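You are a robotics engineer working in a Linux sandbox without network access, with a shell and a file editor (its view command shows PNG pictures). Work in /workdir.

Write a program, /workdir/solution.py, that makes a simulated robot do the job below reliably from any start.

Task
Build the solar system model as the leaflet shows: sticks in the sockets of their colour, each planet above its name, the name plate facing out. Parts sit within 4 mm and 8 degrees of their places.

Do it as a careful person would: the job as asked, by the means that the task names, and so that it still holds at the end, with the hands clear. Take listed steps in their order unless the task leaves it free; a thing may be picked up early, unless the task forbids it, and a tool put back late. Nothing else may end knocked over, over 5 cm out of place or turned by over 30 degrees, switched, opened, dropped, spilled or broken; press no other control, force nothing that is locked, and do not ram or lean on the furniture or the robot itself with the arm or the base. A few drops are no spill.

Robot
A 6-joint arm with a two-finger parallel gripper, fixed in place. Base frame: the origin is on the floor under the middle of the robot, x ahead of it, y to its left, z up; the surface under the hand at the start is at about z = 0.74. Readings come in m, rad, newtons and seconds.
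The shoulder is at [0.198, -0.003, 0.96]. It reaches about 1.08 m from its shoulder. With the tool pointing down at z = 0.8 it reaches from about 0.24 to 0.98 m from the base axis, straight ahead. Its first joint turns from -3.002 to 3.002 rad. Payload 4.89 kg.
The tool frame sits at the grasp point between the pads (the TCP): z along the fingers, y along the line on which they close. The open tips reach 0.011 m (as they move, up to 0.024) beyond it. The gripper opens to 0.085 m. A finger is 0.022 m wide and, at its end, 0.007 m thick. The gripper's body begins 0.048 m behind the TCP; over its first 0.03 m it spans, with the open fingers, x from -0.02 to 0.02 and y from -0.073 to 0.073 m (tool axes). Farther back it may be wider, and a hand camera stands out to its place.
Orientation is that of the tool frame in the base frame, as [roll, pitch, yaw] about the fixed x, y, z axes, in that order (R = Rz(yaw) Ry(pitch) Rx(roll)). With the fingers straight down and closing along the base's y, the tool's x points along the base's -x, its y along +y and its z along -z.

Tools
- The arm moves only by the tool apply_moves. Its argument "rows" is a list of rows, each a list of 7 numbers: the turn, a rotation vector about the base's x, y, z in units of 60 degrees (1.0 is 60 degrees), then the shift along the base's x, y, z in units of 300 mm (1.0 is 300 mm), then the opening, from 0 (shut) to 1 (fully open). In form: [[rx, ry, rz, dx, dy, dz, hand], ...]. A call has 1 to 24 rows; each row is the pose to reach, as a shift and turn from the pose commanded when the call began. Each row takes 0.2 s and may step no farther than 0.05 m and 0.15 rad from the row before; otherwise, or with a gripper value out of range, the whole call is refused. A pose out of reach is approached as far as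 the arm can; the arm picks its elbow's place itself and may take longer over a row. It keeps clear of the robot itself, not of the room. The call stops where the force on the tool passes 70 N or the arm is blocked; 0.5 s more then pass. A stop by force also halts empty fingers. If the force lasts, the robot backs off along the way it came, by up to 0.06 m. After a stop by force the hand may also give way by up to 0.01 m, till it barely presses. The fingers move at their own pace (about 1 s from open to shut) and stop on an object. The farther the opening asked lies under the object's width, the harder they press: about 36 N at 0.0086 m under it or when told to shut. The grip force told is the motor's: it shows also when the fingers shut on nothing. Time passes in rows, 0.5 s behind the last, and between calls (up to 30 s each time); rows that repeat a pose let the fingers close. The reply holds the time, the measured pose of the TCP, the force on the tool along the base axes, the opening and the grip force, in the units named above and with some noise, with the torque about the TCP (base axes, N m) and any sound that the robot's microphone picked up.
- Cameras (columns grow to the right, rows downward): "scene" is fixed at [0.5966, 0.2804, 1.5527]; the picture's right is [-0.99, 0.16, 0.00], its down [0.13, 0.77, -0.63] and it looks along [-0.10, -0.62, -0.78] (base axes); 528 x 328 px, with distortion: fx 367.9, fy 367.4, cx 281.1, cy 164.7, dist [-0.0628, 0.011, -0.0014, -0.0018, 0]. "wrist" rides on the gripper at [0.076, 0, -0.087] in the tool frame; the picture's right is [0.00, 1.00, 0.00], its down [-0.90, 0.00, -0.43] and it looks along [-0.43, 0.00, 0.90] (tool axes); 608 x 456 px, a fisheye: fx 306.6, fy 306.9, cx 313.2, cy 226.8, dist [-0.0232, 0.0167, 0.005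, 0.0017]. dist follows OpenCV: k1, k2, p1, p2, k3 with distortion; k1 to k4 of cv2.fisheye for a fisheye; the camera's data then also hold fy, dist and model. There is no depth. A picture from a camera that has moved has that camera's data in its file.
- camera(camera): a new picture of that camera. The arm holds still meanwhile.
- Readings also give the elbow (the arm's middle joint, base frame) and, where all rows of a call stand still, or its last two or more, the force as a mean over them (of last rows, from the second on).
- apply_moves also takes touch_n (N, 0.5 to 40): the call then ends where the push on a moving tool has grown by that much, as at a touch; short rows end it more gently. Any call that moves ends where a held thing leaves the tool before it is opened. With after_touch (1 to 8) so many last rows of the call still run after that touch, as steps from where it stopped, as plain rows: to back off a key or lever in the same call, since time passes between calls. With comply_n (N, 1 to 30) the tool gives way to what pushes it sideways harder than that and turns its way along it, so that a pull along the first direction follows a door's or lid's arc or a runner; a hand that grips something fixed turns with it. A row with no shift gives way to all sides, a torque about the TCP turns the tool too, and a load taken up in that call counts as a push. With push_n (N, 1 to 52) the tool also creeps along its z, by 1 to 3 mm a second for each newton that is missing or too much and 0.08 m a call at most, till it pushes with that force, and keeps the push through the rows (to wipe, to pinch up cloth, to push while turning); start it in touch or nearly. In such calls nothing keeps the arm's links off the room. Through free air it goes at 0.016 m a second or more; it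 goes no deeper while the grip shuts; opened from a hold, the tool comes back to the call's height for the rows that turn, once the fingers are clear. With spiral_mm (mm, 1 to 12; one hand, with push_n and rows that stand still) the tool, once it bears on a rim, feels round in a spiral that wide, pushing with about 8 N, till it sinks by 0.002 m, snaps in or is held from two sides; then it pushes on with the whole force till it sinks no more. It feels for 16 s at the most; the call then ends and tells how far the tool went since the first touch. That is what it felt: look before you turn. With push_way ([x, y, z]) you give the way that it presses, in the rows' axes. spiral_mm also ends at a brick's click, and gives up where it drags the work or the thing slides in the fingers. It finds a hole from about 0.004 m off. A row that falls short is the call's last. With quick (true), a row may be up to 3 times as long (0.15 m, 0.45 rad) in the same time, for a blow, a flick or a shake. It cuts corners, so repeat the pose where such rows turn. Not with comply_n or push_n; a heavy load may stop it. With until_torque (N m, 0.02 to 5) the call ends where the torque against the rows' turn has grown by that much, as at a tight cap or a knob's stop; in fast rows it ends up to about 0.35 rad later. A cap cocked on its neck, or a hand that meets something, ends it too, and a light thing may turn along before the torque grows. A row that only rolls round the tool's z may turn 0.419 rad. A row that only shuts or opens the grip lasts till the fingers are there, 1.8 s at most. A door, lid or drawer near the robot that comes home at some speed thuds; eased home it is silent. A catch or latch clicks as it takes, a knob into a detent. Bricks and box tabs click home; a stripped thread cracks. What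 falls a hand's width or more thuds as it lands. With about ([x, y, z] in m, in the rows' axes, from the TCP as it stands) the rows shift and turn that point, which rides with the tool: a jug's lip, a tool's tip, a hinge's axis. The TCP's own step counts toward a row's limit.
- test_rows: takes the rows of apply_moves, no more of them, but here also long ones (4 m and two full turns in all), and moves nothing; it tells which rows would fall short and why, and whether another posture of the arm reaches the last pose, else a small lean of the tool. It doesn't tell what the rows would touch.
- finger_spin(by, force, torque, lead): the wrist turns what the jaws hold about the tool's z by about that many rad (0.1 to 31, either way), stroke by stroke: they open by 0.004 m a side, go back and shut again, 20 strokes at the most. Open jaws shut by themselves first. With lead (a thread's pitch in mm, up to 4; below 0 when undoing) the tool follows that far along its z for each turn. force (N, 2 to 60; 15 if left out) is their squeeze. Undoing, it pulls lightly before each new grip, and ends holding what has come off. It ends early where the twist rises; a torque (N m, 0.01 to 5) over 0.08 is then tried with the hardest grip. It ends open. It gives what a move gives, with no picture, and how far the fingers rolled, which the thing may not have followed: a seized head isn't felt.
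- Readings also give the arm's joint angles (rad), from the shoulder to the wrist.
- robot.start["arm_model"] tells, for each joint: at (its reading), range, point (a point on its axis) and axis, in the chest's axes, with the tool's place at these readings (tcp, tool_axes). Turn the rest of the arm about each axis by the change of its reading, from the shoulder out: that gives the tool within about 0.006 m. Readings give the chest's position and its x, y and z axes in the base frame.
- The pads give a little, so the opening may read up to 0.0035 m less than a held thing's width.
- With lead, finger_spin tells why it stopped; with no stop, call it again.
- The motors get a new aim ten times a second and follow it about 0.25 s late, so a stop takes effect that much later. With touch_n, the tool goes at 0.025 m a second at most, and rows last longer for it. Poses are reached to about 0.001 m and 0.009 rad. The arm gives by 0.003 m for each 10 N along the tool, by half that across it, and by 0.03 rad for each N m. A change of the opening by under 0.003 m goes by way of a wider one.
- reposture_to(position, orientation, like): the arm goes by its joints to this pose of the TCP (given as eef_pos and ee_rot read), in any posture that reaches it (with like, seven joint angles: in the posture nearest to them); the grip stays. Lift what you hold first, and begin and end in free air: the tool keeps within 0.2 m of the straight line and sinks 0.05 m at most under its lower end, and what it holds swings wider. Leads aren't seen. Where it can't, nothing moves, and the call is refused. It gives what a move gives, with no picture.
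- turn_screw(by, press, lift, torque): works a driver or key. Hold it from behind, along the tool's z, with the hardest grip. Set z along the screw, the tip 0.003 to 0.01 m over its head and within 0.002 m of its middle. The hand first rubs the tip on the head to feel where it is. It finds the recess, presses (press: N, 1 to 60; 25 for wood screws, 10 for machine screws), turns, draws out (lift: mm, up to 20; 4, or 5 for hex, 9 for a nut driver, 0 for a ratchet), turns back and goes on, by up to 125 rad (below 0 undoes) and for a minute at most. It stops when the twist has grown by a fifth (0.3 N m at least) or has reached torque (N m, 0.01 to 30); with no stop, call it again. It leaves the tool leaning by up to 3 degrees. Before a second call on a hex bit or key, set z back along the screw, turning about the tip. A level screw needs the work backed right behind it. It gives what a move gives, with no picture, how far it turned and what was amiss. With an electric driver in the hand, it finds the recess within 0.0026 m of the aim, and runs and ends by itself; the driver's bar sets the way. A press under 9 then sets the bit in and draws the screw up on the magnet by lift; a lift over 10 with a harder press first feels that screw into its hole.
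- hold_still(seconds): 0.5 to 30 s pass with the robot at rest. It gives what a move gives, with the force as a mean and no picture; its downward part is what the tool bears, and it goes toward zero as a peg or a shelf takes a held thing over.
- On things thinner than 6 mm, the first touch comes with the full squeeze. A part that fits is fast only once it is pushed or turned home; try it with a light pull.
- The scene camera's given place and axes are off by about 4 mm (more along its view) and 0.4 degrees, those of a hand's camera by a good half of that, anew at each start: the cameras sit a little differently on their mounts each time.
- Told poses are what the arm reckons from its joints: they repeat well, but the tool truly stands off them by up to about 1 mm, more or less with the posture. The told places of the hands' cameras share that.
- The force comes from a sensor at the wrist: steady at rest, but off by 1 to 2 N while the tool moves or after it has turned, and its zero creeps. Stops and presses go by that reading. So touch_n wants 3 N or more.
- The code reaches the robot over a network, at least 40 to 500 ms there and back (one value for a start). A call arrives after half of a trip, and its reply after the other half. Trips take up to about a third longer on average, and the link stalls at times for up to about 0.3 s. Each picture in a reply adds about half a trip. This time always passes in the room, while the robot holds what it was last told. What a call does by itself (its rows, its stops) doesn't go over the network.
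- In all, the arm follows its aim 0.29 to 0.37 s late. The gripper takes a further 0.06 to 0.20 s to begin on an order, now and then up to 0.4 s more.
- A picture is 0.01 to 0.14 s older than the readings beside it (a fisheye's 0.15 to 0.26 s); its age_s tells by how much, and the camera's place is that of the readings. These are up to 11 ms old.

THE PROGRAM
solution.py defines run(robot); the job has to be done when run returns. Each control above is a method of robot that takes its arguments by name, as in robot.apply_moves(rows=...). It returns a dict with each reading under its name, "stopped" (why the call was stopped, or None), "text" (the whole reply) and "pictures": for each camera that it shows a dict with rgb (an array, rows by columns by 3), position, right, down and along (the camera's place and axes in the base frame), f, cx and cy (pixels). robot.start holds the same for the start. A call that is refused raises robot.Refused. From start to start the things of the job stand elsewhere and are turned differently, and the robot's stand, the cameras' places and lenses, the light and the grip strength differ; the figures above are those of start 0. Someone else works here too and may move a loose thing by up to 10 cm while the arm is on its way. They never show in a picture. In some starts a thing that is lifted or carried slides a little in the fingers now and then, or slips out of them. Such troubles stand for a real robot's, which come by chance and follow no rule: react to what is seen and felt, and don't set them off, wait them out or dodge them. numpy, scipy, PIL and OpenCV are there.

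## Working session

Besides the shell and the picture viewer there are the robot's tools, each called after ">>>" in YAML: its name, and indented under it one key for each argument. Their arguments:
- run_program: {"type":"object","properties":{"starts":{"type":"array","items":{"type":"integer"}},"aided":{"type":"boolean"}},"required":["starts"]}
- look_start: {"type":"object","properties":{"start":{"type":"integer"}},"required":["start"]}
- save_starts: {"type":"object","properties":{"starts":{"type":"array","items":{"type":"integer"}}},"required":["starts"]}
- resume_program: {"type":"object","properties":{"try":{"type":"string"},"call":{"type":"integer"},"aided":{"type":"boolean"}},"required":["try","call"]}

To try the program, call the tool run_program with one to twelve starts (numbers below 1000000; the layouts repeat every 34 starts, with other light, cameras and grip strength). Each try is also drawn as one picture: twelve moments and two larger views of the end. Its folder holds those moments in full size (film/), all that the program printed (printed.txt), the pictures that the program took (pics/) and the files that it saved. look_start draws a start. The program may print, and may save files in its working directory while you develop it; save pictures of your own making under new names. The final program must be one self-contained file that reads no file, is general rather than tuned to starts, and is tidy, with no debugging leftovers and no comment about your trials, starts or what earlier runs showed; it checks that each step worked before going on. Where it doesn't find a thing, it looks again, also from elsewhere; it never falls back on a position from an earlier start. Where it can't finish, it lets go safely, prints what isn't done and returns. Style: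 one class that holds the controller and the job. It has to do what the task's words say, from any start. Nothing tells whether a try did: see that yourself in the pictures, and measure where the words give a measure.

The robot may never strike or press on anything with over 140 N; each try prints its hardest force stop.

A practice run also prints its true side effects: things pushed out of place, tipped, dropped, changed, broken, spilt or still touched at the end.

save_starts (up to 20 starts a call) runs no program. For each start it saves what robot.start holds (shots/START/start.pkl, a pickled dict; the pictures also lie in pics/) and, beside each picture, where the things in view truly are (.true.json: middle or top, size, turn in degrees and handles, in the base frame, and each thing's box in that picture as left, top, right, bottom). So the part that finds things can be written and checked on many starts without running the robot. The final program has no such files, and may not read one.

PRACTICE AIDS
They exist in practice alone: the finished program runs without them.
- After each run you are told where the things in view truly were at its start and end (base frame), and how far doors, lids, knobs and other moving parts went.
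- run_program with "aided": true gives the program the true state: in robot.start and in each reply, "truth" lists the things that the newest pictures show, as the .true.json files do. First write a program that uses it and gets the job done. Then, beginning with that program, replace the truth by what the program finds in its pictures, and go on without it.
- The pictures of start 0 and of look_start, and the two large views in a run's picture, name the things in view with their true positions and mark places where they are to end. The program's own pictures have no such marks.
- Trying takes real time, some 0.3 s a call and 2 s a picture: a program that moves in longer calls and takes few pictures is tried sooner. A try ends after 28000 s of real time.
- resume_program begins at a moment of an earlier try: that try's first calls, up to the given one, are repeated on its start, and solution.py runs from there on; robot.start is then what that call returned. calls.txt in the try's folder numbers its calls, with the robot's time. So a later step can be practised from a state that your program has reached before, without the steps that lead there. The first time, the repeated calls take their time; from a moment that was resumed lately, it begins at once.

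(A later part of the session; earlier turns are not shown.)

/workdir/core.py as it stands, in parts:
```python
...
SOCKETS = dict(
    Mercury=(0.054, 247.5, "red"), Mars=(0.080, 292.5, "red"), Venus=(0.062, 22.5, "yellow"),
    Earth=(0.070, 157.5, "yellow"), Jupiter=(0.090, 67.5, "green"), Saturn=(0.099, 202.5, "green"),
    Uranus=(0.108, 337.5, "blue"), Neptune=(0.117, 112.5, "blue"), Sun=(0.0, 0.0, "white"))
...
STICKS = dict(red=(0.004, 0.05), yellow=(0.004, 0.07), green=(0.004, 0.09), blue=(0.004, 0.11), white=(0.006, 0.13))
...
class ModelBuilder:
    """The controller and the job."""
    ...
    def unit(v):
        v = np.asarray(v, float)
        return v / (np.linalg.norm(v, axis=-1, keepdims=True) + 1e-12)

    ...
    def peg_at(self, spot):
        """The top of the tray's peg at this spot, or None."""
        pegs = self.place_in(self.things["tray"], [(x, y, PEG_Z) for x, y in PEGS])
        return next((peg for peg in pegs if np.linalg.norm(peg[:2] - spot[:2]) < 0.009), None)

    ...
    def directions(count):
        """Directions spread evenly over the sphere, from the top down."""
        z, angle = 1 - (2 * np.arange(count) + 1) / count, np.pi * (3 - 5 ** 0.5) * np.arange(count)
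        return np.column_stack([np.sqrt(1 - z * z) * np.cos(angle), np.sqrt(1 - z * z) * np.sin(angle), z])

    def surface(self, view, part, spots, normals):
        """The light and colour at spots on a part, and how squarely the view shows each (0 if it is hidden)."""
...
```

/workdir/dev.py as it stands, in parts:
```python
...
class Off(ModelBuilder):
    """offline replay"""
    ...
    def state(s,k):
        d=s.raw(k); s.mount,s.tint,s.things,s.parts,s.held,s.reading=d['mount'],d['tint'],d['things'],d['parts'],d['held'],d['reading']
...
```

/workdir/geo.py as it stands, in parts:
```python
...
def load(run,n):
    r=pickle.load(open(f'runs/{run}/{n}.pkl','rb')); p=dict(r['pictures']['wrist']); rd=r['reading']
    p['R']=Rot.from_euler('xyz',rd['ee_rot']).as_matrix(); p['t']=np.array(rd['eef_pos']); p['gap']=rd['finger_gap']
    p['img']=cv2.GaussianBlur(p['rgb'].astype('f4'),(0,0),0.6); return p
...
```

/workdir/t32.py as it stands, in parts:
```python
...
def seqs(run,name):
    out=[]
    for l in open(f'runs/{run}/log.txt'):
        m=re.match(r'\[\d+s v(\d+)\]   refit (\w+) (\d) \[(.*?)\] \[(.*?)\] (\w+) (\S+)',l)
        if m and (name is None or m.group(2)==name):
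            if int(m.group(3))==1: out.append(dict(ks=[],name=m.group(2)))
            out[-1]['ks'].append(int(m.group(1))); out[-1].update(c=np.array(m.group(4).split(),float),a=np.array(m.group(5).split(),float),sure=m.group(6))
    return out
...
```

```bash
cd /workdir && cat > t33.py <<'E'
# features of all ball studies, for tuning the hole score
from t32 import *
from multiprocessing import Pool
def one(run):
    out=[]
    for s in seqs(run,None):
        o=Off(run); o.state(s['ks'][-1]); p=[p for p in o.parts if p.name==s['name']][0]; p.centre=s['c']; poles=o.directions(3000)[:2300]
        if o.peg_at(p.centre) is not None or len(s['ks'])<2: continue
        per=[]
        for k in s['ks']:
            view=o.view(k)
            first=o.unit(np.cross(poles,[0.31,0.9,0.3])); angles=np.arange(8)[:,None]*np.pi/4
            around=np.cos(angles)*first[:,None]+np.sin(angles)*np.cross(poles,first)[:,None]
            bore,P=STICKS[SOCKETS[p.name][2]][0],poles[:,None]
            wide=min((bore+0.004)/p.radius,0.75); normals=wide*around+np.sqrt(1-wide**2)*P
            inner=p.centre+p.half*P+bore*around*np.tile([[0.3],[0.75]],(4,1))
            per.append([x.astype('f2') for x in (*o.surface(view,p,inner,P),*o.surface(view,p,p.centre+p.radius*normals,normals))])
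        out.append(dict(s,run=run,per=per))
    return out
if __name__=='__main__':
    runs=[r for r in sorted(os.listdir('runs')) if r>='018']
    with Pool(2) as P: R=sum(P.map(one,runs,1),[])
    pickle.dump(R,open('holes.pkl','wb')); print(len(R))
E
time python3 t33.py && cat > t34.py <<'E'
from dev import *
R=pickle.load(open('holes.pkl','rb')); poles=ModelBuilder.directions(3000)[:2300]
def marks(s,new):
    hole=shown=0; col=0
    for l,c,f,la,ca,fa in ([x.astype('f4') for x in v] for v in s['per']):
        vis=fa>0.2; w=np.maximum(f.min(1)-0.25,0)*(vis.sum(1)>3)
        darker=la-l.mean(1,keepdims=True); change=np.linalg.norm(ca-c.mean(1,keepdims=True),axis=2)
        bare=np.clip(2+8*c[...,0].mean(1),0,1)[:,None]
        h=np.sort(np.where(vis,darker+bare*np.minimum(change,0.5),9),axis=1)[:,1]
        if new: h=new(s['name'],h,c,ca,darker,change,vis)
        hole=hole+w*h; shown=shown+w; col=col+w[:,None]*c.mean(1)
    return hole/(shown+0.1),shown,col/(shown[:,None]+1e-6)
if __name__=='__main__':
  for s in sorted(R,key=lambda s:s['name']):
    h,sh,col=marks(s,None); i=h.argmax(); far=poles@poles[i]<np.cos(0.6); j=np.where(far,h,-9).argmax()
    print(s['name'][:4],s['run'][:3],s['run'][9:],s['ks'][0],len(s['ks']),s['sure'][0],'%.2f sh %.2f z %.2f'%(h[i],sh[i],poles[i][2]),col[i].round(2),'| %.2f'%h[j],col[j].round(2))
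E
python3 t34.py
```

```text
250
Eart 018 1 120 2 T 0.13 sh 0.32 z 0.66 [-0.64  0.47] | 0.13 [-0.57  0.65]
Eart 018 3 59 2 T 0.33 sh 0.21 z -0.29 [-0.15  0.42] | 0.15 [-0.32  0.52]
Eart 018 3 63 2 T 0.70 sh 0.22 z -0.39 [ 0.18 -0.08] | 0.13 [-0.48  0.58]
Eart 018 3 66 2 T 0.13 sh 0.31 z -0.33 [-0.41  0.52] | 0.07 [-0.64  0.67]
Eart 020 47 77 2 T 0.25 sh 0.27 z -0.37 [-0.27  0.46] | 0.17 [-0.14  0.29]
Eart 021 12 102 2 T 0.17 sh 0.29 z -0.34 [-0.5   0.45] | 0.08 [-0.62  0.02]
Eart 021 50 72 2 T 0.19 sh 0.27 z -0.37 [-0.36  0.54] | 0.18 [-0.39  0.53]
Eart 022 44 63 2 T 0.16 sh 0.29 z -0.31 [-0.56  0.6 ] | 0.15 [-0.61 -0.46]
Eart 022 58 132 2 T 0.91 sh 0.85 z 0.70 [ 0.3  -0.38] | 0.10 [-0.5   0.57]
Eart 022 58 143 2 T 1.67 sh 1.24 z 0.73 [ 0.37 -0.38] | 0.17 [-0.07  0.21]
Eart 022 58 146 2 T 1.02 sh 0.38 z -0.17 [ 0.37 -0.42] | 0.17 [-0.02  0.23]
Eart 022 58 149 2 T 0.15 sh 0.23 z -0.40 [-0.44  0.52] | 0.14 [-0.65  0.44]
Eart 023 107 65 2 T 0.32 sh 0.23 z -0.43 [-0.1   0.34] | 0.20 [-0.18  0.39]
Eart 023 110 63 2 T 0.18 sh 0.13 z -0.44 [-0.19  0.42] | 0.15 [-0.58  0.58]
Eart 023 117 102 2 T 0.25 sh 0.23 z -0.03 [-0.46  0.34] | 0.13 [-0.57  0.03]
Eart 023 58 60 2 T 1.33 sh 1.22 z 0.72 [ 0.33 -0.44] | 0.12 [-0.53  0.58]
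Eart 023 58 63 2 T 1.05 sh 0.28 z -0.27 [ 0.33 -0.45] | 0.27 [-0.12  0.23]
Eart 023 58 66 2 T 0.16 sh 0.21 z -0.41 [-0.41  0.49] | 0.10 [-0.62  0.17]
Eart 024 104 52 2 T 0.19 sh 0.26 z -0.40 [-0.35  0.45] | 0.08 [-0.58  0.46]
Eart 024 117 66 2 T 0.25 sh 0.21 z -0.11 [-0.4   0.47] | 0.15 [-0.47  0.12]
Eart 024 122 69 2 T 0.13 sh 0.18 z -0.45 [-0.41  0.53] | 0.13 [-0.47 -0.18]
Jupi 018 3 81 2 T 0.31 sh 0.19 z 0.61 [ 0.4  -0.33] | 0.30 [ 0.5  -0.43]
Jupi 018 3 84 2 T 0.30 sh 0.17 z 0.62 [ 0.4  -0.32] | 0.28 [ 0.41 -0.32]
Jupi 018 3 88 2 T 1.05 sh 0.73 z 0.36 [ 0.32 -0.28] | 0.61 [ 0.49 -0.41]
Jupi 018 3 91 2 T 0.32 sh 0.46 z 0.53 [ 0.43 -0.35] | 0.32 [ 0.4  -0.27]
Jupi 018 3 94 2 T 0.28 sh 0.54 z 0.51 [ 0.43 -0.31] | 0.28 [ 0.47 -0.39]
Jupi 018 3 102 2 T 0.29 sh 0.24 z 0.60 [ 0.41 -0.36] | 0.22 [ 0.38 -0.31]
Jupi 020 47 115 2 T 0.35 sh 0.72 z 0.51 [ 0.45 -0.39] | 0.29 [ 0.37 -0.3 ]
Jupi 020 47 126 2 T 1.14 sh 1.02 z 0.83 [ 0.32 -0.32] | 0.35 [ 0.37 -0.3 ]
Jupi 020 47 129 2 T 1.10 sh 0.69 z 0.39 [ 0.32 -0.25] | 0.38 [ 0.5  -0.41]
Jupi 020 47 132 2 T 0.55 sh 1.12 z 0.96 [ 0.34 -0.38] | 0.39 [ 0.21 -0.25]
Jupi 020 47 142 2 T 1.22 sh 1.12 z 0.64 [ 0.34 -0.37] | 0.36 [ 0.49 -0.39]
Jupi 020 47 145 2 T 1.00 sh 0.86 z 0.70 [ 0.33 -0.41] | 0.32 [ 0.52 -0.43]
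Jupi 020 47 148 2 T 0.53 sh 0.87 z 0.83 [ 0.49 -0.37] | 0.37 [ 0.44 -0.34]
Jupi 020 47 151 2 T 0.36 sh 0.79 z 0.52 [ 0.51 -0.4 ] | 0.34 [ 0.49 -0.39]
Jupi 020 47 162 2 T 0.31 sh 0.18 z 0.58 [ 0.46 -0.4 ] | 0.26 [ 0.44 -0.32]
Jupi 021 12 137 2 T 0.33 sh 0.34 z -0.20 [ 0.39 -0.34] | 0.32 [ 0.42 -0.38]
Jupi 021 12 148 2 T 0.86 sh 0.85 z 0.38 [ 0.32 -0.34] | 0.36 [ 0.5  -0.41]
Jupi 021 12 151 2 T 0.36 sh 0.18 z 0.64 [ 0.44 -0.33] | 0.33 [ 0.47 -0.37]
Jupi 021 12 154 2 T 0.39 sh 0.55 z 0.52 [ 0.48 -0.36] | 0.29 [ 0.43 -0.38]
Jupi 021 50 116 2 T 0.35 sh 0.35 z -0.17 [ 0.51 -0.54] | 0.34 [ 0.48 -0.43]
Jupi 021 50 127 2 T 0.38 sh 0.45 z -0.13 [ 0.55 -0.59] | 0.33 [ 0.48 -0.38]
Jupi 023 107 48 2 T 0.55 sh 0.16 z -0.12 [ 0.4 -0.3] | 0.37 [ 0.47 -0.35]
Jupi 023 107 80 2 T 0.46 sh 1.13 z 0.52 [ 0.5  -0.41] | 0.35 [ 0.48 -0.34]
Jupi 023 107 91 2 T 0.35 sh 1.06 z 0.52 [ 0.49 -0.39] | 0.26 [ 0.38 -0.31]
Jupi 023 107 127 2 F 0.33 sh 0.28 z -0.15 [ 0.29 -0.3 ] | 0.20 [ 0.25 -0.24]
Jupi 023 110 84 2 T 0.29 sh 0.12 z -0.23 [ 0.52 -0.53] | 0.29 [ 0.48 -0.47]
Jupi 023 110 95 2 T 0.39 sh 0.20 z 0.01 [ 0.43 -0.41] | 0.29 [ 0.54 -0.57]
Jupi 023 110 106 2 T 0.44 sh 0.30 z -0.12 [ 0.51 -0.54] | 0.26 [ 0.54 -0.59]
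Jupi 023 110 122 2 T 0.40 sh 0.69 z 0.58 [ 0.48 -0.36] | 0.36 [ 0.47 -0.36]
Jupi 023 110 125 2 T 0.36 sh 0.42 z 0.45 [ 0.54 -0.48] | 0.33 [ 0.47 -0.36]
Jupi 023 110 128 2 T 0.39 sh 1.12 z 0.53 [ 0.56 -0.5 ] | 0.33 [ 0.54 -0.5 ]
Jupi 023 117 120 2 T 0.29 sh 0.37 z -0.16 [ 0.55 -0.55] | 0.24 [ 0.49 -0.42]
Jupi 023 58 110 2 T 0.38 sh 1.03 z 0.52 [ 0.49 -0.36] | 0.33 [ 0.49 -0.37]
Jupi 024 104 70 2 T 0.55 sh 0.19 z -0.16 [ 0.46 -0.46] | 0.34 [ 0.44 -0.33]
Jupi 024 107 131 2 T 0.35 sh 0.23 z -0.10 [ 0.4  -0.34] | 0.34 [ 0.45 -0.35]
Jupi 024 117 84 2 T 0.40 sh 0.35 z -0.20 [ 0.53 -0.59] | 0.33 [ 0.49 -0.41]
Jupi 024 122 87 2 T 0.36 sh 1.08 z 0.53 [ 0.53 -0.46] | 0.30 [ 0.45 -0.32]
Mars 018 3 43 5 F 0.31 sh 0.51 z 0.07 [ 1.02 -0.26] | 0.31 [ 0.95 -0.19]
Mars 020 47 38 5 F 0.47 sh 0.23 z -0.43 [ 1.07 -0.49] | 0.45 [ 1.08 -0.55]
Mars 021 12 38 5 F 0.41 sh 0.26 z -0.39 [ 1.06 -0.46] | 0.41 [ 1.09 -0.45]
Mars 021 50 38 5 F 0.50 sh 0.25 z -0.31 [ 1.06 -0.47] | 0.44 [ 1.   -0.41]
Mars 022 44 38 2 T 1.21 sh 0.57 z 0.93 [ 0.2  -0.24] | 0.47 [ 1.06 -0.22]
Mars 022 44 41 2 T 0.93 sh 0.74 z 0.55 [ 0.4  -0.39] | 0.53 [ 0.91 -0.42]
Mars 022 44 44 2 T 0.64 sh 0.24 z -0.30 [ 0.36 -0.44] | 0.33 [ 1.13 -0.32]
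Mars 022 44 47 5 F 0.36 sh 0.27 z -0.36 [ 0.84 -0.15] | 0.32 [ 0.98 -0.24]
Mars 022 58 75 4 F 0.43 sh 0.22 z -0.43 [ 0.8  -0.14] | 0.35 [ 0.81 -0.17]
Mars 023 107 38 5 F 0.53 sh 0.35 z -0.26 [ 1.02 -0.42] | 0.53 [ 1.05 -0.45]
Mars 023 110 38 5 F 0.43 sh 0.46 z -0.10 [ 0.88 -0.18] | 0.37 [ 0.83 -0.19]
Mars 023 117 80 5 F 0.38 sh 0.59 z 0.16 [ 0.94 -0.23] | 0.36 [ 0.8  -0.15]
Mars 023 58 38 5 F 0.34 sh 0.26 z -0.23 [ 0.81 -0.14] | 0.32 [ 0.78 -0.16]
Mars 024 104 38 5 F 0.46 sh 0.33 z -0.31 [ 1.02 -0.46] | 0.31 [ 0.82 -0.2 ]
Mars 024 107 38 5 F 0.59 sh 0.35 z -0.26 [ 1.   -0.47] | 0.46 [ 1.04 -0.44]
Mars 024 117 38 5 F 0.39 sh 0.43 z -0.21 [ 0.78 -0.16] | 0.35 [ 0.83 -0.17]
Mars 024 122 54 5 F 0.48 sh 0.34 z -0.30 [ 1.04 -0.48] | 0.39 [ 1.16 -0.46]
Merc 018 1 101 5 F 0.39 sh 0.25 z -0.40 [ 0.05 -0.01] | 0.32 [0.01 0.  ]
Merc 018 1 112 5 F 0.34 sh 0.36 z -0.26 [0.02 0.  ] | 0.29 [ 0.03 -0.  ]
Merc 018 3 51 5 F 0.49 sh 0.36 z -0.41 [ 0.25 -0.23] | 0.45 [ 0.24 -0.18]
Merc 020 47 46 5 F 0.34 sh 0.36 z -0.28 [ 0.06 -0.02] | 0.32 [ 0.04 -0.03]
Merc 020 47 60 2 T 0.94 sh 0.71 z 0.85 [ 0.31 -0.33] | 0.47 [0.08 0.15]
Merc 020 47 63 2 T 0.99 sh 0.97 z 0.34 [ 0.3  -0.38] | 0.29 [ 0.27 -0.34]
Merc 020 47 66 2 T 1.07 sh 0.38 z -0.23 [ 0.27 -0.36] | 0.39 [ 0.15 -0.13]
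Merc 020 47 69 5 F 0.37 sh 0.25 z -0.40 [ 0.05 -0.  ] | 0.35 [ 0.04 -0.02]
Merc 021 12 52 5 F 0.50 sh 0.42 z -0.23 [ 0.18 -0.12] | 0.44 [ 0.19 -0.13]
Merc 021 12 66 2 T 1.37 sh 0.58 z 0.71 [ 0.3  -0.26] | 0.55 [0.11 0.09]
Merc 021 12 69 2 T 1.35 sh 1.27 z 0.82 [ 0.32 -0.41] | 0.43 [ 0.26 -0.32]
Merc 021 12 72 2 T 1.49 sh 1.35 z 0.85 [ 0.34 -0.44] | 0.49 [ 0.26 -0.34]
Merc 021 12 75 2 T 1.46 sh 1.22 z 0.90 [ 0.31 -0.45] | 0.46 [ 0.27 -0.35]
Merc 021 12 78 2 T 1.22 sh 0.49 z 0.02 [ 0.29 -0.44] | 0.45 [ 0.21 -0.29]
Merc 021 12 81 3 T 1.12 sh 0.44 z 0.63 [ 0.32 -0.41] | 0.47 [ 0.25 -0.34]
Merc 021 12 85 2 T 1.10 sh 0.53 z 0.98 [ 0.27 -0.37] | 0.37 [ 0.25 -0.32]
Merc 021 12 88 2 T 1.29 sh 0.47 z 0.06 [ 0.29 -0.4 ] | 0.48 [ 0.24 -0.32]
Merc 021 12 91 2 T 1.05 sh 0.37 z -0.25 [ 0.24 -0.34] | 0.44 [ 0.16 -0.18]
Merc 021 12 94 5 F 0.31 sh 0.32 z -0.31 [ 0.04 -0.02] | 0.27 [ 0.06 -0.02]
Merc 021 50 46 3 T 0.63 sh 0.32 z -0.32 [ 0.19 -0.15] | 0.40 [ 0.17 -0.09]
Merc 021 50 58 5 T 0.70 sh 0.31 z -0.34 [ 0.15 -0.15] | 0.46 [ 0.19 -0.11]
Merc 021 50 64 5 F 0.33 sh 0.28 z -0.37 [0.03 0.01] | 0.31 [ 0.03 -0.02]
Merc 022 44 55 5 F 0.47 sh 0.27 z -0.31 [ 0.22 -0.15] | 0.42 [ 0.24 -0.14]
Merc 022 58 91 2 F 0.10 sh 0.12 z -0.51 [0.07 0.  ] | 0.06 [0.06 0.02]
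Merc 022 58 107 2 F 0.05 sh 0.23 z -0.29 [ 0.13 -0.04] | 0.03 [0.09 0.03]
Merc 022 58 114 2 F 0.05 sh 0.14 z 0.86 [0.1  0.02] | 0.02 [ 0.14 -0.03]
Merc 022 58 130 2 F 0.03 sh 1.02 z 0.18 [ 0.12 -0.02] | 0.02 [ 0.12 -0.02]
Merc 022 58 237 3 F 0.12 sh 0.47 z 0.91 [0.07 0.01] | 0.10 [0.07 0.01]
Merc 022 58 245 3 F 0.25 sh 0.23 z -0.41 [0.07 0.  ] | 0.11 [0.07 0.01]
Merc 023 107 46 2 T 1.44 sh 1.23 z 0.94 [ 0.3  -0.32] | 0.45 [ 0.14 -0.05]
Merc 023 107 51 2 T 1.50 sh 1.23 z 0.94 [ 0.31 -0.32] | 0.39 [ 0.24 -0.25]
Merc 023 107 54 2 T 1.17 sh 0.45 z -0.18 [ 0.31 -0.47] | 0.70 [ 0.31 -0.39]
Merc 023 107 57 5 F 0.37 sh 0.29 z -0.36 [ 0.04 -0.03] | 0.29 [ 0.05 -0.01]
Merc 023 110 46 2 T 1.40 sh 0.57 z 0.96 [ 0.31 -0.43] | 0.56 [0.03 0.05]
Merc 023 110 49 2 T 0.98 sh 0.74 z 0.52 [ 0.31 -0.46] | 0.29 [ 0.28 -0.36]
Merc 023 110 52 2 T 1.39 sh 0.38 z -0.26 [ 0.33 -0.43] | 0.28 [ 0.25 -0.26]
Merc 023 110 55 5 F 0.30 sh 0.55 z -0.25 [ 0.05 -0.03] | 0.28 [ 0.05 -0.01]
Merc 023 117 88 2 T 1.39 sh 0.68 z 0.98 [ 0.25 -0.31] | 0.37 [ 0.03 -0.01]
Merc 023 117 91 2 T 0.92 sh 0.60 z 0.33 [ 0.28 -0.39] | 0.26 [ 0.15 -0.12]
Merc 023 117 94 5 F 0.29 sh 0.43 z -0.17 [0.03 0.  ] | 0.29 [ 0.05 -0.  ]
Merc 023 58 46 2 T 1.30 sh 0.56 z 0.92 [ 0.26 -0.28] | 0.35 [ 0.27 -0.34]
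Merc 023 58 49 2 T 1.25 sh 0.57 z 0.11 [ 0.33 -0.46] | 0.26 [ 0.33 -0.44]
Merc 023 58 52 5 F 0.32 sh 0.34 z -0.27 [ 0.04 -0.02] | 0.31 [0.03 0.01]
Merc 024 104 46 3 F 0.35 sh 0.20 z -0.46 [ 0.04 -0.07] | 0.33 [ 0.08 -0.02]
Merc 024 107 52 3 F 0.03 sh 0.65 z 0.66 [0.07 0.01] | 0.01 [0.07 0.02]
Merc 024 107 60 2 F 0.01 sh 0.35 z 0.55 [0.07 0.02] | 0.01 [0.07 0.01]
Merc 024 107 175 2 T 1.41 sh 1.10 z 0.94 [ 0.3  -0.32] | 0.31 [ 0.24 -0.3 ]
Merc 024 107 178 2 T 1.16 sh 0.48 z -0.02 [ 0.31 -0.42] | 0.75 [ 0.29 -0.36]
Merc 024 107 181 5 F 0.39 sh 0.25 z -0.39 [ 0.03 -0.04] | 0.28 [ 0.04 -0.02]
Merc 024 107 187 5 F 0.34 sh 0.19 z -0.42 [ 0.04 -0.02] | 0.29 [0.07 0.02]
Merc 024 117 52 2 T 1.46 sh 0.84 z 0.98 [ 0.28 -0.34] | 0.35 [ 0.25 -0.31]
Merc 024 117 55 2 T 0.73 sh 0.62 z 0.35 [ 0.27 -0.38] | 0.29 [ 0.26 -0.34]
Merc 024 117 58 5 F 0.36 sh 0.35 z -0.29 [ 0.03 -0.02] | 0.32 [0.03 0.01]
Merc 024 122 62 4 F 0.29 sh 0.31 z -0.31 [ 0.07 -0.02] | 0.27 [0.08 0.01]
Nept 018 1 173 2 T 0.25 sh 0.28 z -0.19 [0.37 0.56] | 0.25 [0.31 0.57]
Nept 018 3 108 2 T 0.24 sh 0.25 z 0.38 [0.34 0.69] | 0.20 [0.36 0.82]
Nept 018 3 116 2 T 0.93 sh 0.57 z 0.13 [ 0.3 -0.4] | 0.33 [0.24 0.55]
Nept 018 3 119 2 T 0.19 sh 0.19 z 0.25 [0.21 0.75] | 0.17 [0.29 0.89]
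Nept 020 47 167 2 T 0.20 sh 0.44 z 0.91 [0.28 0.88] | 0.18 [0.14 0.58]
Nept 021 12 159 2 T 0.22 sh 0.14 z -0.49 [0.36 0.61] | 0.17 [0.34 0.91]
Nept 021 50 132 2 T 0.44 sh 0.22 z -0.40 [0.4  0.42] | 0.22 [0.32 0.75]
Nept 023 107 146 2 T 0.21 sh 0.17 z -0.34 [0.19 0.6 ] | 0.21 [0.18 0.64]
Nept 023 107 157 2 T 1.58 sh 1.19 z 0.67 [ 0.34 -0.33] | 0.26 [0.27 0.81]
Nept 023 107 160 2 T 0.22 sh 0.34 z 0.12 [0.25 0.82] | 0.18 [0.37 0.78]
Nept 023 107 163 2 T 0.20 sh 0.32 z 0.51 [0.27 0.88] | 0.18 [0.29 0.92]
Nept 023 110 133 2 T 0.21 sh 0.18 z -0.45 [0.38 0.67] | 0.19 [0.36 0.84]
Nept 023 110 144 2 T 1.19 sh 0.67 z 0.37 [ 0.34 -0.46] | 0.29 [0.28 0.78]
Nept 023 110 147 2 T 0.24 sh 0.35 z 0.56 [0.35 0.95] | 0.17 [0.23 0.75]
Nept 023 110 150 2 T 0.19 sh 0.18 z 0.52 [0.26 0.79] | 0.19 [0.21 0.7 ]
Nept 023 117 125 2 T 0.20 sh 0.15 z -0.47 [0.16 0.61] | 0.19 [0.3  0.85]
Nept 023 58 115 2 T 0.28 sh 0.29 z -0.30 [0.42 0.59] | 0.16 [0.39 0.68]
Nept 024 104 75 2 T 0.23 sh 0.15 z -0.46 [0.16 0.52] | 0.17 [0.31 0.93]
Nept 024 107 136 2 T 0.23 sh 0.29 z 0.30 [0.27 0.83] | 0.20 [0.21 0.7 ]
Nept 024 117 89 2 T 0.22 sh 0.88 z 0.28 [0.31 0.88] | 0.20 [0.19 0.66]
Nept 024 122 92 2 T 0.22 sh 0.29 z -0.18 [0.38 0.7 ] | 0.19 [0.39 0.69]
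Satu 018 1 130 2 T 0.27 sh 0.35 z -0.18 [ 0.31 -1.17] | 0.24 [ 0.26 -0.9 ]
Satu 018 1 138 2 T 0.35 sh 0.36 z 0.07 [ 0.27 -0.99] | 0.31 [ 0.27 -1.06]
Satu 018 1 146 2 T 0.30 sh 0.45 z 0.08 [ 0.27 -1.  ] | 0.27 [ 0.28 -1.05]
Satu 018 1 154 2 T 0.32 sh 0.41 z 0.05 [ 0.27 -1.  ] | 0.32 [ 0.28 -1.05]
Satu 018 1 162 2 T 0.34 sh 0.37 z 0.07 [ 0.27 -1.01] | 0.29 [ 0.25 -1.01]
Satu 018 1 170 2 T 0.33 sh 0.55 z 0.01 [ 0.29 -1.05] | 0.31 [ 0.26 -0.97]
Satu 018 1 287 2 T 0.27 sh 0.43 z 0.76 [ 0.27 -0.91] | 0.22 [ 0.29 -1.1 ]
Satu 018 3 76 2 T 0.32 sh 0.13 z -0.40 [ 0.32 -1.09] | 0.26 [ 0.26 -0.91]
Satu 020 47 110 2 T 0.29 sh 0.26 z -0.24 [ 0.29 -1.03] | 0.27 [ 0.24 -0.89]
Satu 021 50 99 3 T 0.52 sh 0.33 z -0.15 [ 0.17 -0.53] | 0.27 [ 0.24 -0.84]
Satu 021 50 111 2 T 0.36 sh 0.48 z 0.06 [ 0.27 -1.03] | 0.29 [ 0.26 -0.99]
Satu 023 107 75 2 T 0.32 sh 1.31 z 0.77 [ 0.25 -0.9 ] | 0.23 [ 0.28 -0.94]
Satu 023 110 73 2 T 1.12 sh 0.24 z 0.69 [ 0.27 -0.42] | 0.37 [ 0.23 -0.84]
Satu 023 110 76 2 T 0.28 sh 0.59 z 0.97 [ 0.25 -0.9 ] | 0.27 [ 0.24 -0.84]
Satu 023 110 79 2 T 0.26 sh 0.47 z 0.02 [ 0.34 -1.13] | 0.23 [ 0.24 -0.89]
Satu 023 117 112 2 T 0.35 sh 0.40 z -0.03 [ 0.26 -0.89] | 0.25 [ 0.29 -0.91]
Satu 023 117 115 2 T 0.40 sh 0.33 z -0.20 [ 0.27 -1.06] | 0.30 [ 0.28 -1.02]
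Satu 023 58 87 2 T 0.78 sh 0.34 z 0.67 [ 0.28 -0.36] | 0.33 [ 0.25 -0.7 ]
Satu 023 58 90 2 T 0.31 sh 0.41 z 0.48 [ 0.27 -0.96] | 0.30 [ 0.24 -0.81]
Satu 023 58 101 3 T 0.35 sh 0.38 z 0.88 [ 0.26 -0.91] | 0.24 [ 0.27 -0.95]
Satu 023 58 105 2 T 0.55 sh 0.34 z -0.24 [ 0.36 -1.1 ] | 0.37 [ 0.3  -1.05]
Satu 024 104 62 2 T 0.32 sh 0.84 z 0.23 [ 0.3  -0.99] | 0.28 [ 0.29 -0.92]
Satu 024 104 65 2 T 0.26 sh 1.22 z 0.78 [ 0.24 -0.78] | 0.24 [ 0.29 -1.01]
Satu 024 107 126 2 T 0.36 sh 0.26 z -0.23 [ 0.31 -1.22] | 0.33 [ 0.31 -1.23]
Satu 024 117 76 2 T 0.26 sh 0.40 z -0.03 [ 0.27 -0.87] | 0.22 [ 0.29 -0.91]
Satu 024 117 79 2 T 0.25 sh 1.10 z 0.77 [ 0.26 -0.82] | 0.24 [ 0.28 -1.01]
Satu 024 122 79 2 T 0.31 sh 0.71 z 0.38 [ 0.26 -0.91] | 0.24 [ 0.24 -0.82]
Satu 024 122 82 2 T 0.28 sh 0.33 z 0.77 [ 0.27 -0.91] | 0.23 [ 0.26 -0.95]
Sun 018 1 186 5 F 0.29 sh 0.95 z 0.81 [ 0.63 -1.54] | 0.29 [ 0.64 -1.42]
Sun 018 3 135 5 F 0.35 sh 0.34 z -0.23 [ 0.65 -1.43] | 0.27 [ 0.67 -1.03]
Sun 021 12 248 3 F 0.35 sh 0.26 z -0.35 [ 0.56 -0.79] | 0.33 [ 0.61 -0.97]
Sun 021 12 254 5 F 0.33 sh 0.20 z -0.20 [ 0.62 -1.13] | 0.30 [ 0.53 -1.11]
Sun 021 12 260 2 T 1.08 sh 0.89 z 0.33 [ 0.29 -0.37] | 0.28 [ 0.63 -1.46]
Sun 021 12 263 2 T 1.31 sh 0.97 z 0.35 [ 0.28 -0.29] | 0.28 [ 0.59 -1.06]
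Sun 021 12 266 2 T 0.91 sh 0.49 z 0.03 [ 0.32 -0.37] | 0.34 [ 0.58 -0.94]
Sun 021 12 269 5 F 0.34 sh 0.52 z 0.49 [ 0.64 -1.48] | 0.31 [ 0.63 -1.58]
Sun 021 50 200 5 T 0.96 sh 0.51 z 0.34 [ 0.3  -0.41] | 0.47 [ 0.64 -0.97]
Sun 021 50 206 2 T 0.67 sh 0.33 z 0.06 [ 0.28 -0.37] | 0.25 [ 0.6  -1.41]
Sun 021 50 209 5 F 0.33 sh 0.53 z 0.10 [ 0.57 -1.02] | 0.27 [ 0.61 -1.46]
Sun 023 107 179 5 F 0.38 sh 0.24 z 0.29 [ 0.68 -1.3 ] | 0.33 [ 0.5  -1.14]
Sun 023 110 166 5 F 0.30 sh 0.16 z -0.40 [ 0.67 -1.13] | 0.28 [ 0.67 -1.29]
Sun 023 117 169 5 F 0.37 sh 0.24 z -0.30 [ 0.48 -0.88] | 0.31 [ 0.54 -0.84]
Sun 023 58 131 5 F 0.34 sh 0.25 z -0.22 [ 0.71 -1.22] | 0.29 [ 0.59 -0.86]
Sun 024 104 91 5 F 0.36 sh 0.87 z 0.03 [ 0.64 -1.68] | 0.34 [ 0.64 -0.98]
Sun 024 107 152 5 F 0.35 sh 0.35 z -0.20 [ 0.65 -1.2 ] | 0.30 [ 0.7  -1.42]
Sun 024 117 105 5 F 0.36 sh 0.23 z -0.36 [ 0.45 -0.65] | 0.36 [ 0.63 -1.03]
Sun 024 122 119 5 F 0.36 sh 0.49 z 0.84 [ 0.68 -1.39] | 0.36 [ 0.65 -1.63]
Sun 024 122 127 5 F 0.51 sh 0.21 z 0.05 [ 0.29 -0.37] | 0.33 [ 0.59 -1.19]
Sun 024 122 141 5 F 0.48 sh 0.26 z -0.06 [ 0.3  -0.36] | 0.32 [ 0.64 -1.58]
Sun 024 122 149 2 T 0.69 sh 0.27 z 0.12 [ 0.34 -0.46] | 0.33 [ 0.61 -1.34]
Sun 024 122 152 5 F 0.42 sh 0.19 z -0.25 [ 0.39 -0.5 ] | 0.26 [ 0.66 -1.52]
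Sun 024 122 158 5 F 0.35 sh 0.45 z 0.32 [ 0.69 -1.15] | 0.34 [ 0.59 -0.85]
Uran 018 1 178 2 T 0.11 sh 0.43 z 0.91 [-0.66  0.04] | 0.09 [-0.36 -0.19]
Uran 018 3 124 2 T 0.15 sh 0.21 z -0.23 [-0.49 -0.05] | 0.10 [-0.53 -0.03]
Uran 020 47 172 2 T 0.13 sh 0.22 z -0.40 [-0.37 -0.21] | 0.07 [-0.64  0.04]
Uran 020 47 183 2 T 0.15 sh 0.18 z -0.45 [-0.35 -0.2 ] | 0.07 [-0.63  0.02]
Uran 021 12 164 2 T 0.28 sh 0.27 z -0.34 [-0.41 -0.15] | 0.19 [-0.7   0.01]
Uran 021 12 175 2 T 1.59 sh 0.45 z 0.89 [ 0.31 -0.46] | 0.09 [-0.22 -0.23]
Uran 021 12 178 2 T 0.16 sh 0.18 z -0.44 [-0.58 -0.01] | 0.07 [-0.55 -0.03]
Uran 021 12 181 2 T 0.13 sh 0.18 z -0.42 [-0.6  -0.01] | 0.04 [-0.53  0.01]
Uran 021 50 137 2 T 0.13 sh 0.26 z -0.31 [-0.38 -0.15] | 0.06 [-0.4  -0.13]
Uran 021 50 148 2 T 0.46 sh 0.09 z 0.15 [-0.05 -0.2 ] | 0.16 [-0.5  -0.08]
Uran 021 50 151 2 T 0.12 sh 0.19 z -0.42 [-0.61 -0.01] | 0.12 [-0.6  -0.02]
Uran 023 107 168 2 T 0.12 sh 0.11 z -0.43 [-0.5  -0.07] | 0.08 [-0.61 -0.02]
Uran 023 110 155 2 T 0.09 sh 0.15 z -0.47 [-0.58 -0.02] | 0.03 [-0.58 -0.  ]
Uran 023 117 130 2 T 0.16 sh 0.23 z -0.39 [-0.43 -0.11] | 0.01 [-0.51  0.03]
Uran 023 58 120 2 T 0.12 sh 0.20 z -0.42 [-0.54 -0.06] | 0.09 [-0.49 -0.08]
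Uran 024 104 80 2 T 0.11 sh 0.26 z -0.41 [-0.57  0.01] | 0.05 [-0.59 -0.  ]
Uran 024 107 141 2 T 0.12 sh 0.16 z -0.42 [-0.58 -0.02] | 0.06 [-0.58 -0.  ]
Uran 024 117 94 2 T 0.11 sh 0.21 z -0.31 [-0.5  -0.07] | 0.11 [-0.46 -0.06]
Uran 024 122 97 2 T 0.11 sh 0.17 z -0.42 [-0.49 -0.06] | 0.05 [-0.61  0.03]
Venu 018 1 125 2 T 0.23 sh 0.22 z -0.31 [ 0.21 -0.3 ] | 0.12 [ 0.18 -0.27]
Venu 018 3 71 2 T 0.27 sh 0.26 z -0.23 [ 0.11 -0.24] | 0.23 [ 0.14 -0.25]
Venu 020 47 82 2 T 0.34 sh 0.40 z -0.24 [ 0.23 -0.34] | 0.21 [ 0.13 -0.17]
Venu 020 47 93 2 T 1.68 sh 0.75 z 0.42 [ 0.33 -0.23] | 0.25 [ 0.21 -0.28]
Venu 020 47 96 2 T 1.37 sh 1.00 z 0.48 [ 0.31 -0.39] | 0.08 [ 0.12 -0.21]
Venu 020 47 99 2 T 1.18 sh 0.66 z 0.48 [ 0.3  -0.42] | 0.20 [ 0.14 -0.24]
Venu 020 47 102 2 T 0.18 sh 0.24 z -0.39 [ 0.1  -0.22] | 0.12 [ 0.12 -0.21]
Venu 020 47 105 2 T 0.18 sh 0.33 z 0.71 [ 0.14 -0.21] | 0.15 [ 0.12 -0.24]
Venu 021 12 107 2 T 0.28 sh 0.32 z -0.23 [ 0.09 -0.25] | 0.22 [ 0.09 -0.23]
Venu 021 12 118 2 T 1.90 sh 1.27 z 0.88 [ 0.34 -0.38] | 0.23 [ 0.1  -0.22]
Venu 021 12 121 2 T 2.00 sh 0.49 z 0.90 [ 0.38 -0.37] | 0.21 [ 0.11 -0.2 ]
Venu 021 12 124 2 T 0.20 sh 0.27 z -0.37 [ 0.11 -0.23] | 0.10 [ 0.13 -0.21]
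Venu 021 12 127 2 T 0.20 sh 0.26 z -0.36 [ 0.11 -0.22] | 0.17 [ 0.14 -0.25]
Venu 021 50 77 2 T 0.22 sh 0.21 z -0.18 [ 0.18 -0.28] | 0.22 [ 0.18 -0.28]
Venu 021 50 88 2 T 1.12 sh 0.87 z 0.67 [ 0.26 -0.31] | 0.09 [ 0.15 -0.21]
Venu 021 50 91 2 T 0.24 sh 0.21 z -0.30 [ 0.13 -0.25] | 0.21 [ 0.12 -0.23]
Venu 021 50 94 2 T 0.17 sh 0.20 z -0.44 [ 0.12 -0.22] | 0.15 [ 0.11 -0.24]
Venu 022 44 68 2 T 0.24 sh 0.31 z -0.30 [ 0.12 -0.24] | 0.18 [ 0.11 -0.22]
Venu 022 44 71 2 T 0.32 sh 0.31 z -0.20 [ 0.14 -0.24] | 0.29 [ 0.14 -0.25]
Venu 022 58 154 2 T 0.34 sh 0.37 z -0.20 [ 0.27 -0.37] | 0.25 [ 0.25 -0.36]
Venu 023 107 70 2 T 0.35 sh 0.36 z -0.20 [ 0.26 -0.38] | 0.17 [ 0.22 -0.3 ]
Venu 023 110 68 2 T 0.33 sh 0.32 z -0.31 [ 0.13 -0.27] | 0.05 [ 0.13 -0.22]
Venu 023 117 107 2 T 0.24 sh 0.19 z -0.14 [ 0.13 -0.23] | 0.22 [ 0.19 -0.25]
Venu 023 58 71 2 T 0.26 sh 0.36 z -0.14 [ 0.25 -0.34] | 0.23 [ 0.24 -0.32]
Venu 023 58 82 2 T 0.38 sh 0.28 z -0.35 [ 0.27 -0.39] | 0.25 [ 0.24 -0.38]
Venu 024 104 57 2 T 0.18 sh 0.20 z -0.30 [ 0.11 -0.23] | 0.17 [ 0.13 -0.25]
Venu 024 107 121 2 T 0.27 sh 0.11 z -0.42 [ 0.28 -0.37] | 0.22 [ 0.23 -0.33]
Venu 024 117 71 2 T 0.29 sh 0.26 z -0.23 [ 0.17 -0.26] | 0.20 [ 0.19 -0.27]
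Venu 024 122 74 2 T 0.27 sh 0.32 z -0.11 [ 0.13 -0.26] | 0.15 [ 0.12 -0.21]
real	0m13.769s
user	0m23.293s
sys	0m1.292s
```

```bash
cd /workdir && cat > t35.py <<'E'
from t34 import *
HOLE=np.array([0.30,-0.39])
def mk(width,cap,rank,gate=0):
    def new(name,h,c,ca,darker,change,vis):
        d=np.linalg.norm(c.mean(1)-HOLE,axis=1); bare=np.exp(-(d/width)**2)[:,None]
        x=np.sort(np.where(vis,darker*(1-gate+gate*bare)+bare*np.minimum(change,cap),9),axis=1)
        return np.where(x[:,max(rank)]<9,x[:,rank].mean(1),x[:,1])
    return new
lab={}
for n,s in enumerate(R):
    h,sh,col=marks(s,None); i=h.argmax()
    true=h[i]>0.72 or (h[i]>0.4 and s['name'] not in('Jupiter','Mercury','Venus') and np.linalg.norm(col[i]-HOLE)<0.42)
    lab[n]=poles[i] if true else None
for args in [None,(0.3,0.9,[1]),(0.3,1.0,[1,2]),(0.35,1.0,[1,2,3]),(0.35,1.0,[1,2],0.5),(0.4,1.2,[1,2],0.5)]:
    T={};F={}
    for n,s in enumerate(R):
        h,sh,col=marks(s,args and mk(*args))
        if lab[n] is None: F.setdefault(s['name'],[]).append(h.max())
        else: T.setdefault(s['name'],[]).append(h.max())
    print(args)
    for k in F: print('   %-8s'%k,'true',np.sort(T.get(k,[]))[:4].round(2),'false',np.sort(F[k])[::-1][:4].round(2))
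E
python3 t35.py
```

```text
None
   Mercury  true [0.73 0.92 0.94 0.98] false [0.7  0.63 0.5  0.49]
   Earth    true [0.7  0.91 1.02 1.05] false [0.33 0.32 0.25 0.25]
   Venus    true [1.12 1.18 1.37 1.68] false [0.38 0.35 0.34 0.34]
   Saturn   true [0.52 0.78 1.12] false [0.55 0.4  0.36 0.36]
   Neptune  true [0.93 1.19 1.58] false [0.44 0.28 0.25 0.24]
   Uranus   true [0.46 1.59] false [0.28 0.16 0.16 0.15]
   Sun      true [0.42 0.48 0.51 0.67] false [0.38 0.37 0.36 0.36]
   Mars     true [0.64 0.93 1.21] false [0.59 0.53 0.5  0.48]
   Jupiter  true [0.86 1.   1.05 1.1 ] false [0.55 0.55 0.55 0.53]
(0.3, 0.9, [1])
   Mercury  true [0.73 0.91 0.92 0.97] false [0.63 0.57 0.45 0.45]
   Earth    true [0.75 1.24 1.29 1.33] false [0.25 0.25 0.25 0.23]
   Venus    true [1.1  1.18 1.37 1.65] false [0.37 0.34 0.34 0.34]
   Saturn   true [0.47 0.77 1.12] false [0.4  0.25 0.22 0.2 ]
   Neptune  true [0.95 1.46 1.77] false [0.26 0.16 0.15 0.15]
   Uranus   true [0.29 1.66] false [0.28 0.16 0.16 0.15]
   Sun      true [0.47 0.48 0.6  0.66] false [0.23 0.19 0.18 0.18]
   Mars     true [0.76 0.97 1.25] false [0.46 0.43 0.37 0.36]
   Jupiter  true [0.86 0.99 1.03 1.07] false [0.55 0.54 0.51 0.49]
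(0.3, 1.0, [1, 2])
   Mercury  true [0.8  0.93 1.   1.06] false [0.66 0.58 0.52 0.5 ]
   Earth    true [0.81 1.31 1.36 1.4 ] false [0.27 0.26 0.25 0.23]
   Venus    true [1.14 1.22 1.39 1.67] false [0.47 0.39 0.39 0.38]
   Saturn   true [0.48 0.83 1.13] false [0.42 0.26 0.24 0.22]
   Neptune  true [1.08 1.48 1.86] false [0.26 0.17 0.16 0.15]
   Uranus   true [0.32 1.67] false [0.29 0.17 0.16 0.16]
   Sun      true [0.52 0.57 0.63 0.72] false [0.24 0.23 0.2  0.19]
   Mars     true [0.8  0.99 1.25] false [0.47 0.45 0.42 0.4 ]
   Jupiter  true [0.92 1.03 1.04 1.08] false [0.66 0.65 0.59 0.55]
(0.35, 1.0, [1, 2, 3])
   Mercury  true [0.88 1.01 1.06 1.1 ] false [0.71 0.64 0.57 0.56]
   Earth    true [0.84 1.33 1.38 1.45] false [0.29 0.29 0.28 0.27]
   Venus    true [1.18 1.27 1.43 1.78] false [0.53 0.47 0.46 0.43]
   Saturn   true [0.52 0.88 1.14] false [0.44 0.28 0.28 0.26]
   Neptune  true [1.16 1.52 1.92] false [0.28 0.2  0.18 0.17]
   Uranus   true [0.37 1.78] false [0.31 0.2  0.19 0.19]
   Sun      true [0.62 0.63 0.67 0.76] false [0.28 0.24 0.24 0.21]
   Mars     true [0.81 1.02 1.33] false [0.51 0.51 0.47 0.45]
   Jupiter  true [0.95 1.06 1.07 1.09] false [0.73 0.72 0.61 0.61]
(0.35, 1.0, [1, 2], 0.5)
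   Mercury  true [0.8  0.92 0.98 1.05] false [0.52 0.49 0.48 0.37]
   Earth    true [0.81 1.31 1.36 1.4 ] false [0.13 0.13 0.12 0.12]
   Venus    true [1.12 1.22 1.39 1.53] false [0.46 0.39 0.38 0.37]
   Saturn   true [0.46 0.82 1.13] false [0.22 0.19 0.15 0.14]
   Neptune  true [1.08 1.48 1.83] false [0.13 0.08 0.08 0.08]
   Uranus   true [0.25 1.66] false [0.15 0.09 0.09 0.08]
   Sun      true [0.52 0.57 0.63 0.72] false [0.22 0.17 0.17 0.15]
   Mars     true [0.79 0.96 1.22] false [0.24 0.23 0.21 0.2 ]
   Jupiter  true [0.89 0.99 1.01 1.02] false [0.63 0.61 0.58 0.5 ]
(0.4, 1.2, [1, 2], 0.5)
   Mercury  true [0.8  0.93 0.99 1.06] false [0.55 0.51 0.5  0.4 ]
   Earth    true [0.9  1.44 1.44 1.49] false [0.13 0.13 0.13 0.12]
   Venus    true [1.12 1.22 1.39 1.57] false [0.46 0.39 0.38 0.37]
   Saturn   true [0.48 0.83 1.13] false [0.23 0.2  0.16 0.16]
   Neptune  true [1.08 1.54 1.89] false [0.14 0.08 0.08 0.08]
   Uranus   true [0.29 1.67] false [0.16 0.09 0.09 0.09]
   Sun      true [0.52 0.61 0.64 0.72] false [0.25 0.19 0.18 0.17]
   Mars     true [0.8  0.97 1.27] false [0.25 0.24 0.21 0.21]
   Jupiter  true [0.9  1.01 1.02 1.03] false [0.64 0.63 0.58 0.52]
```

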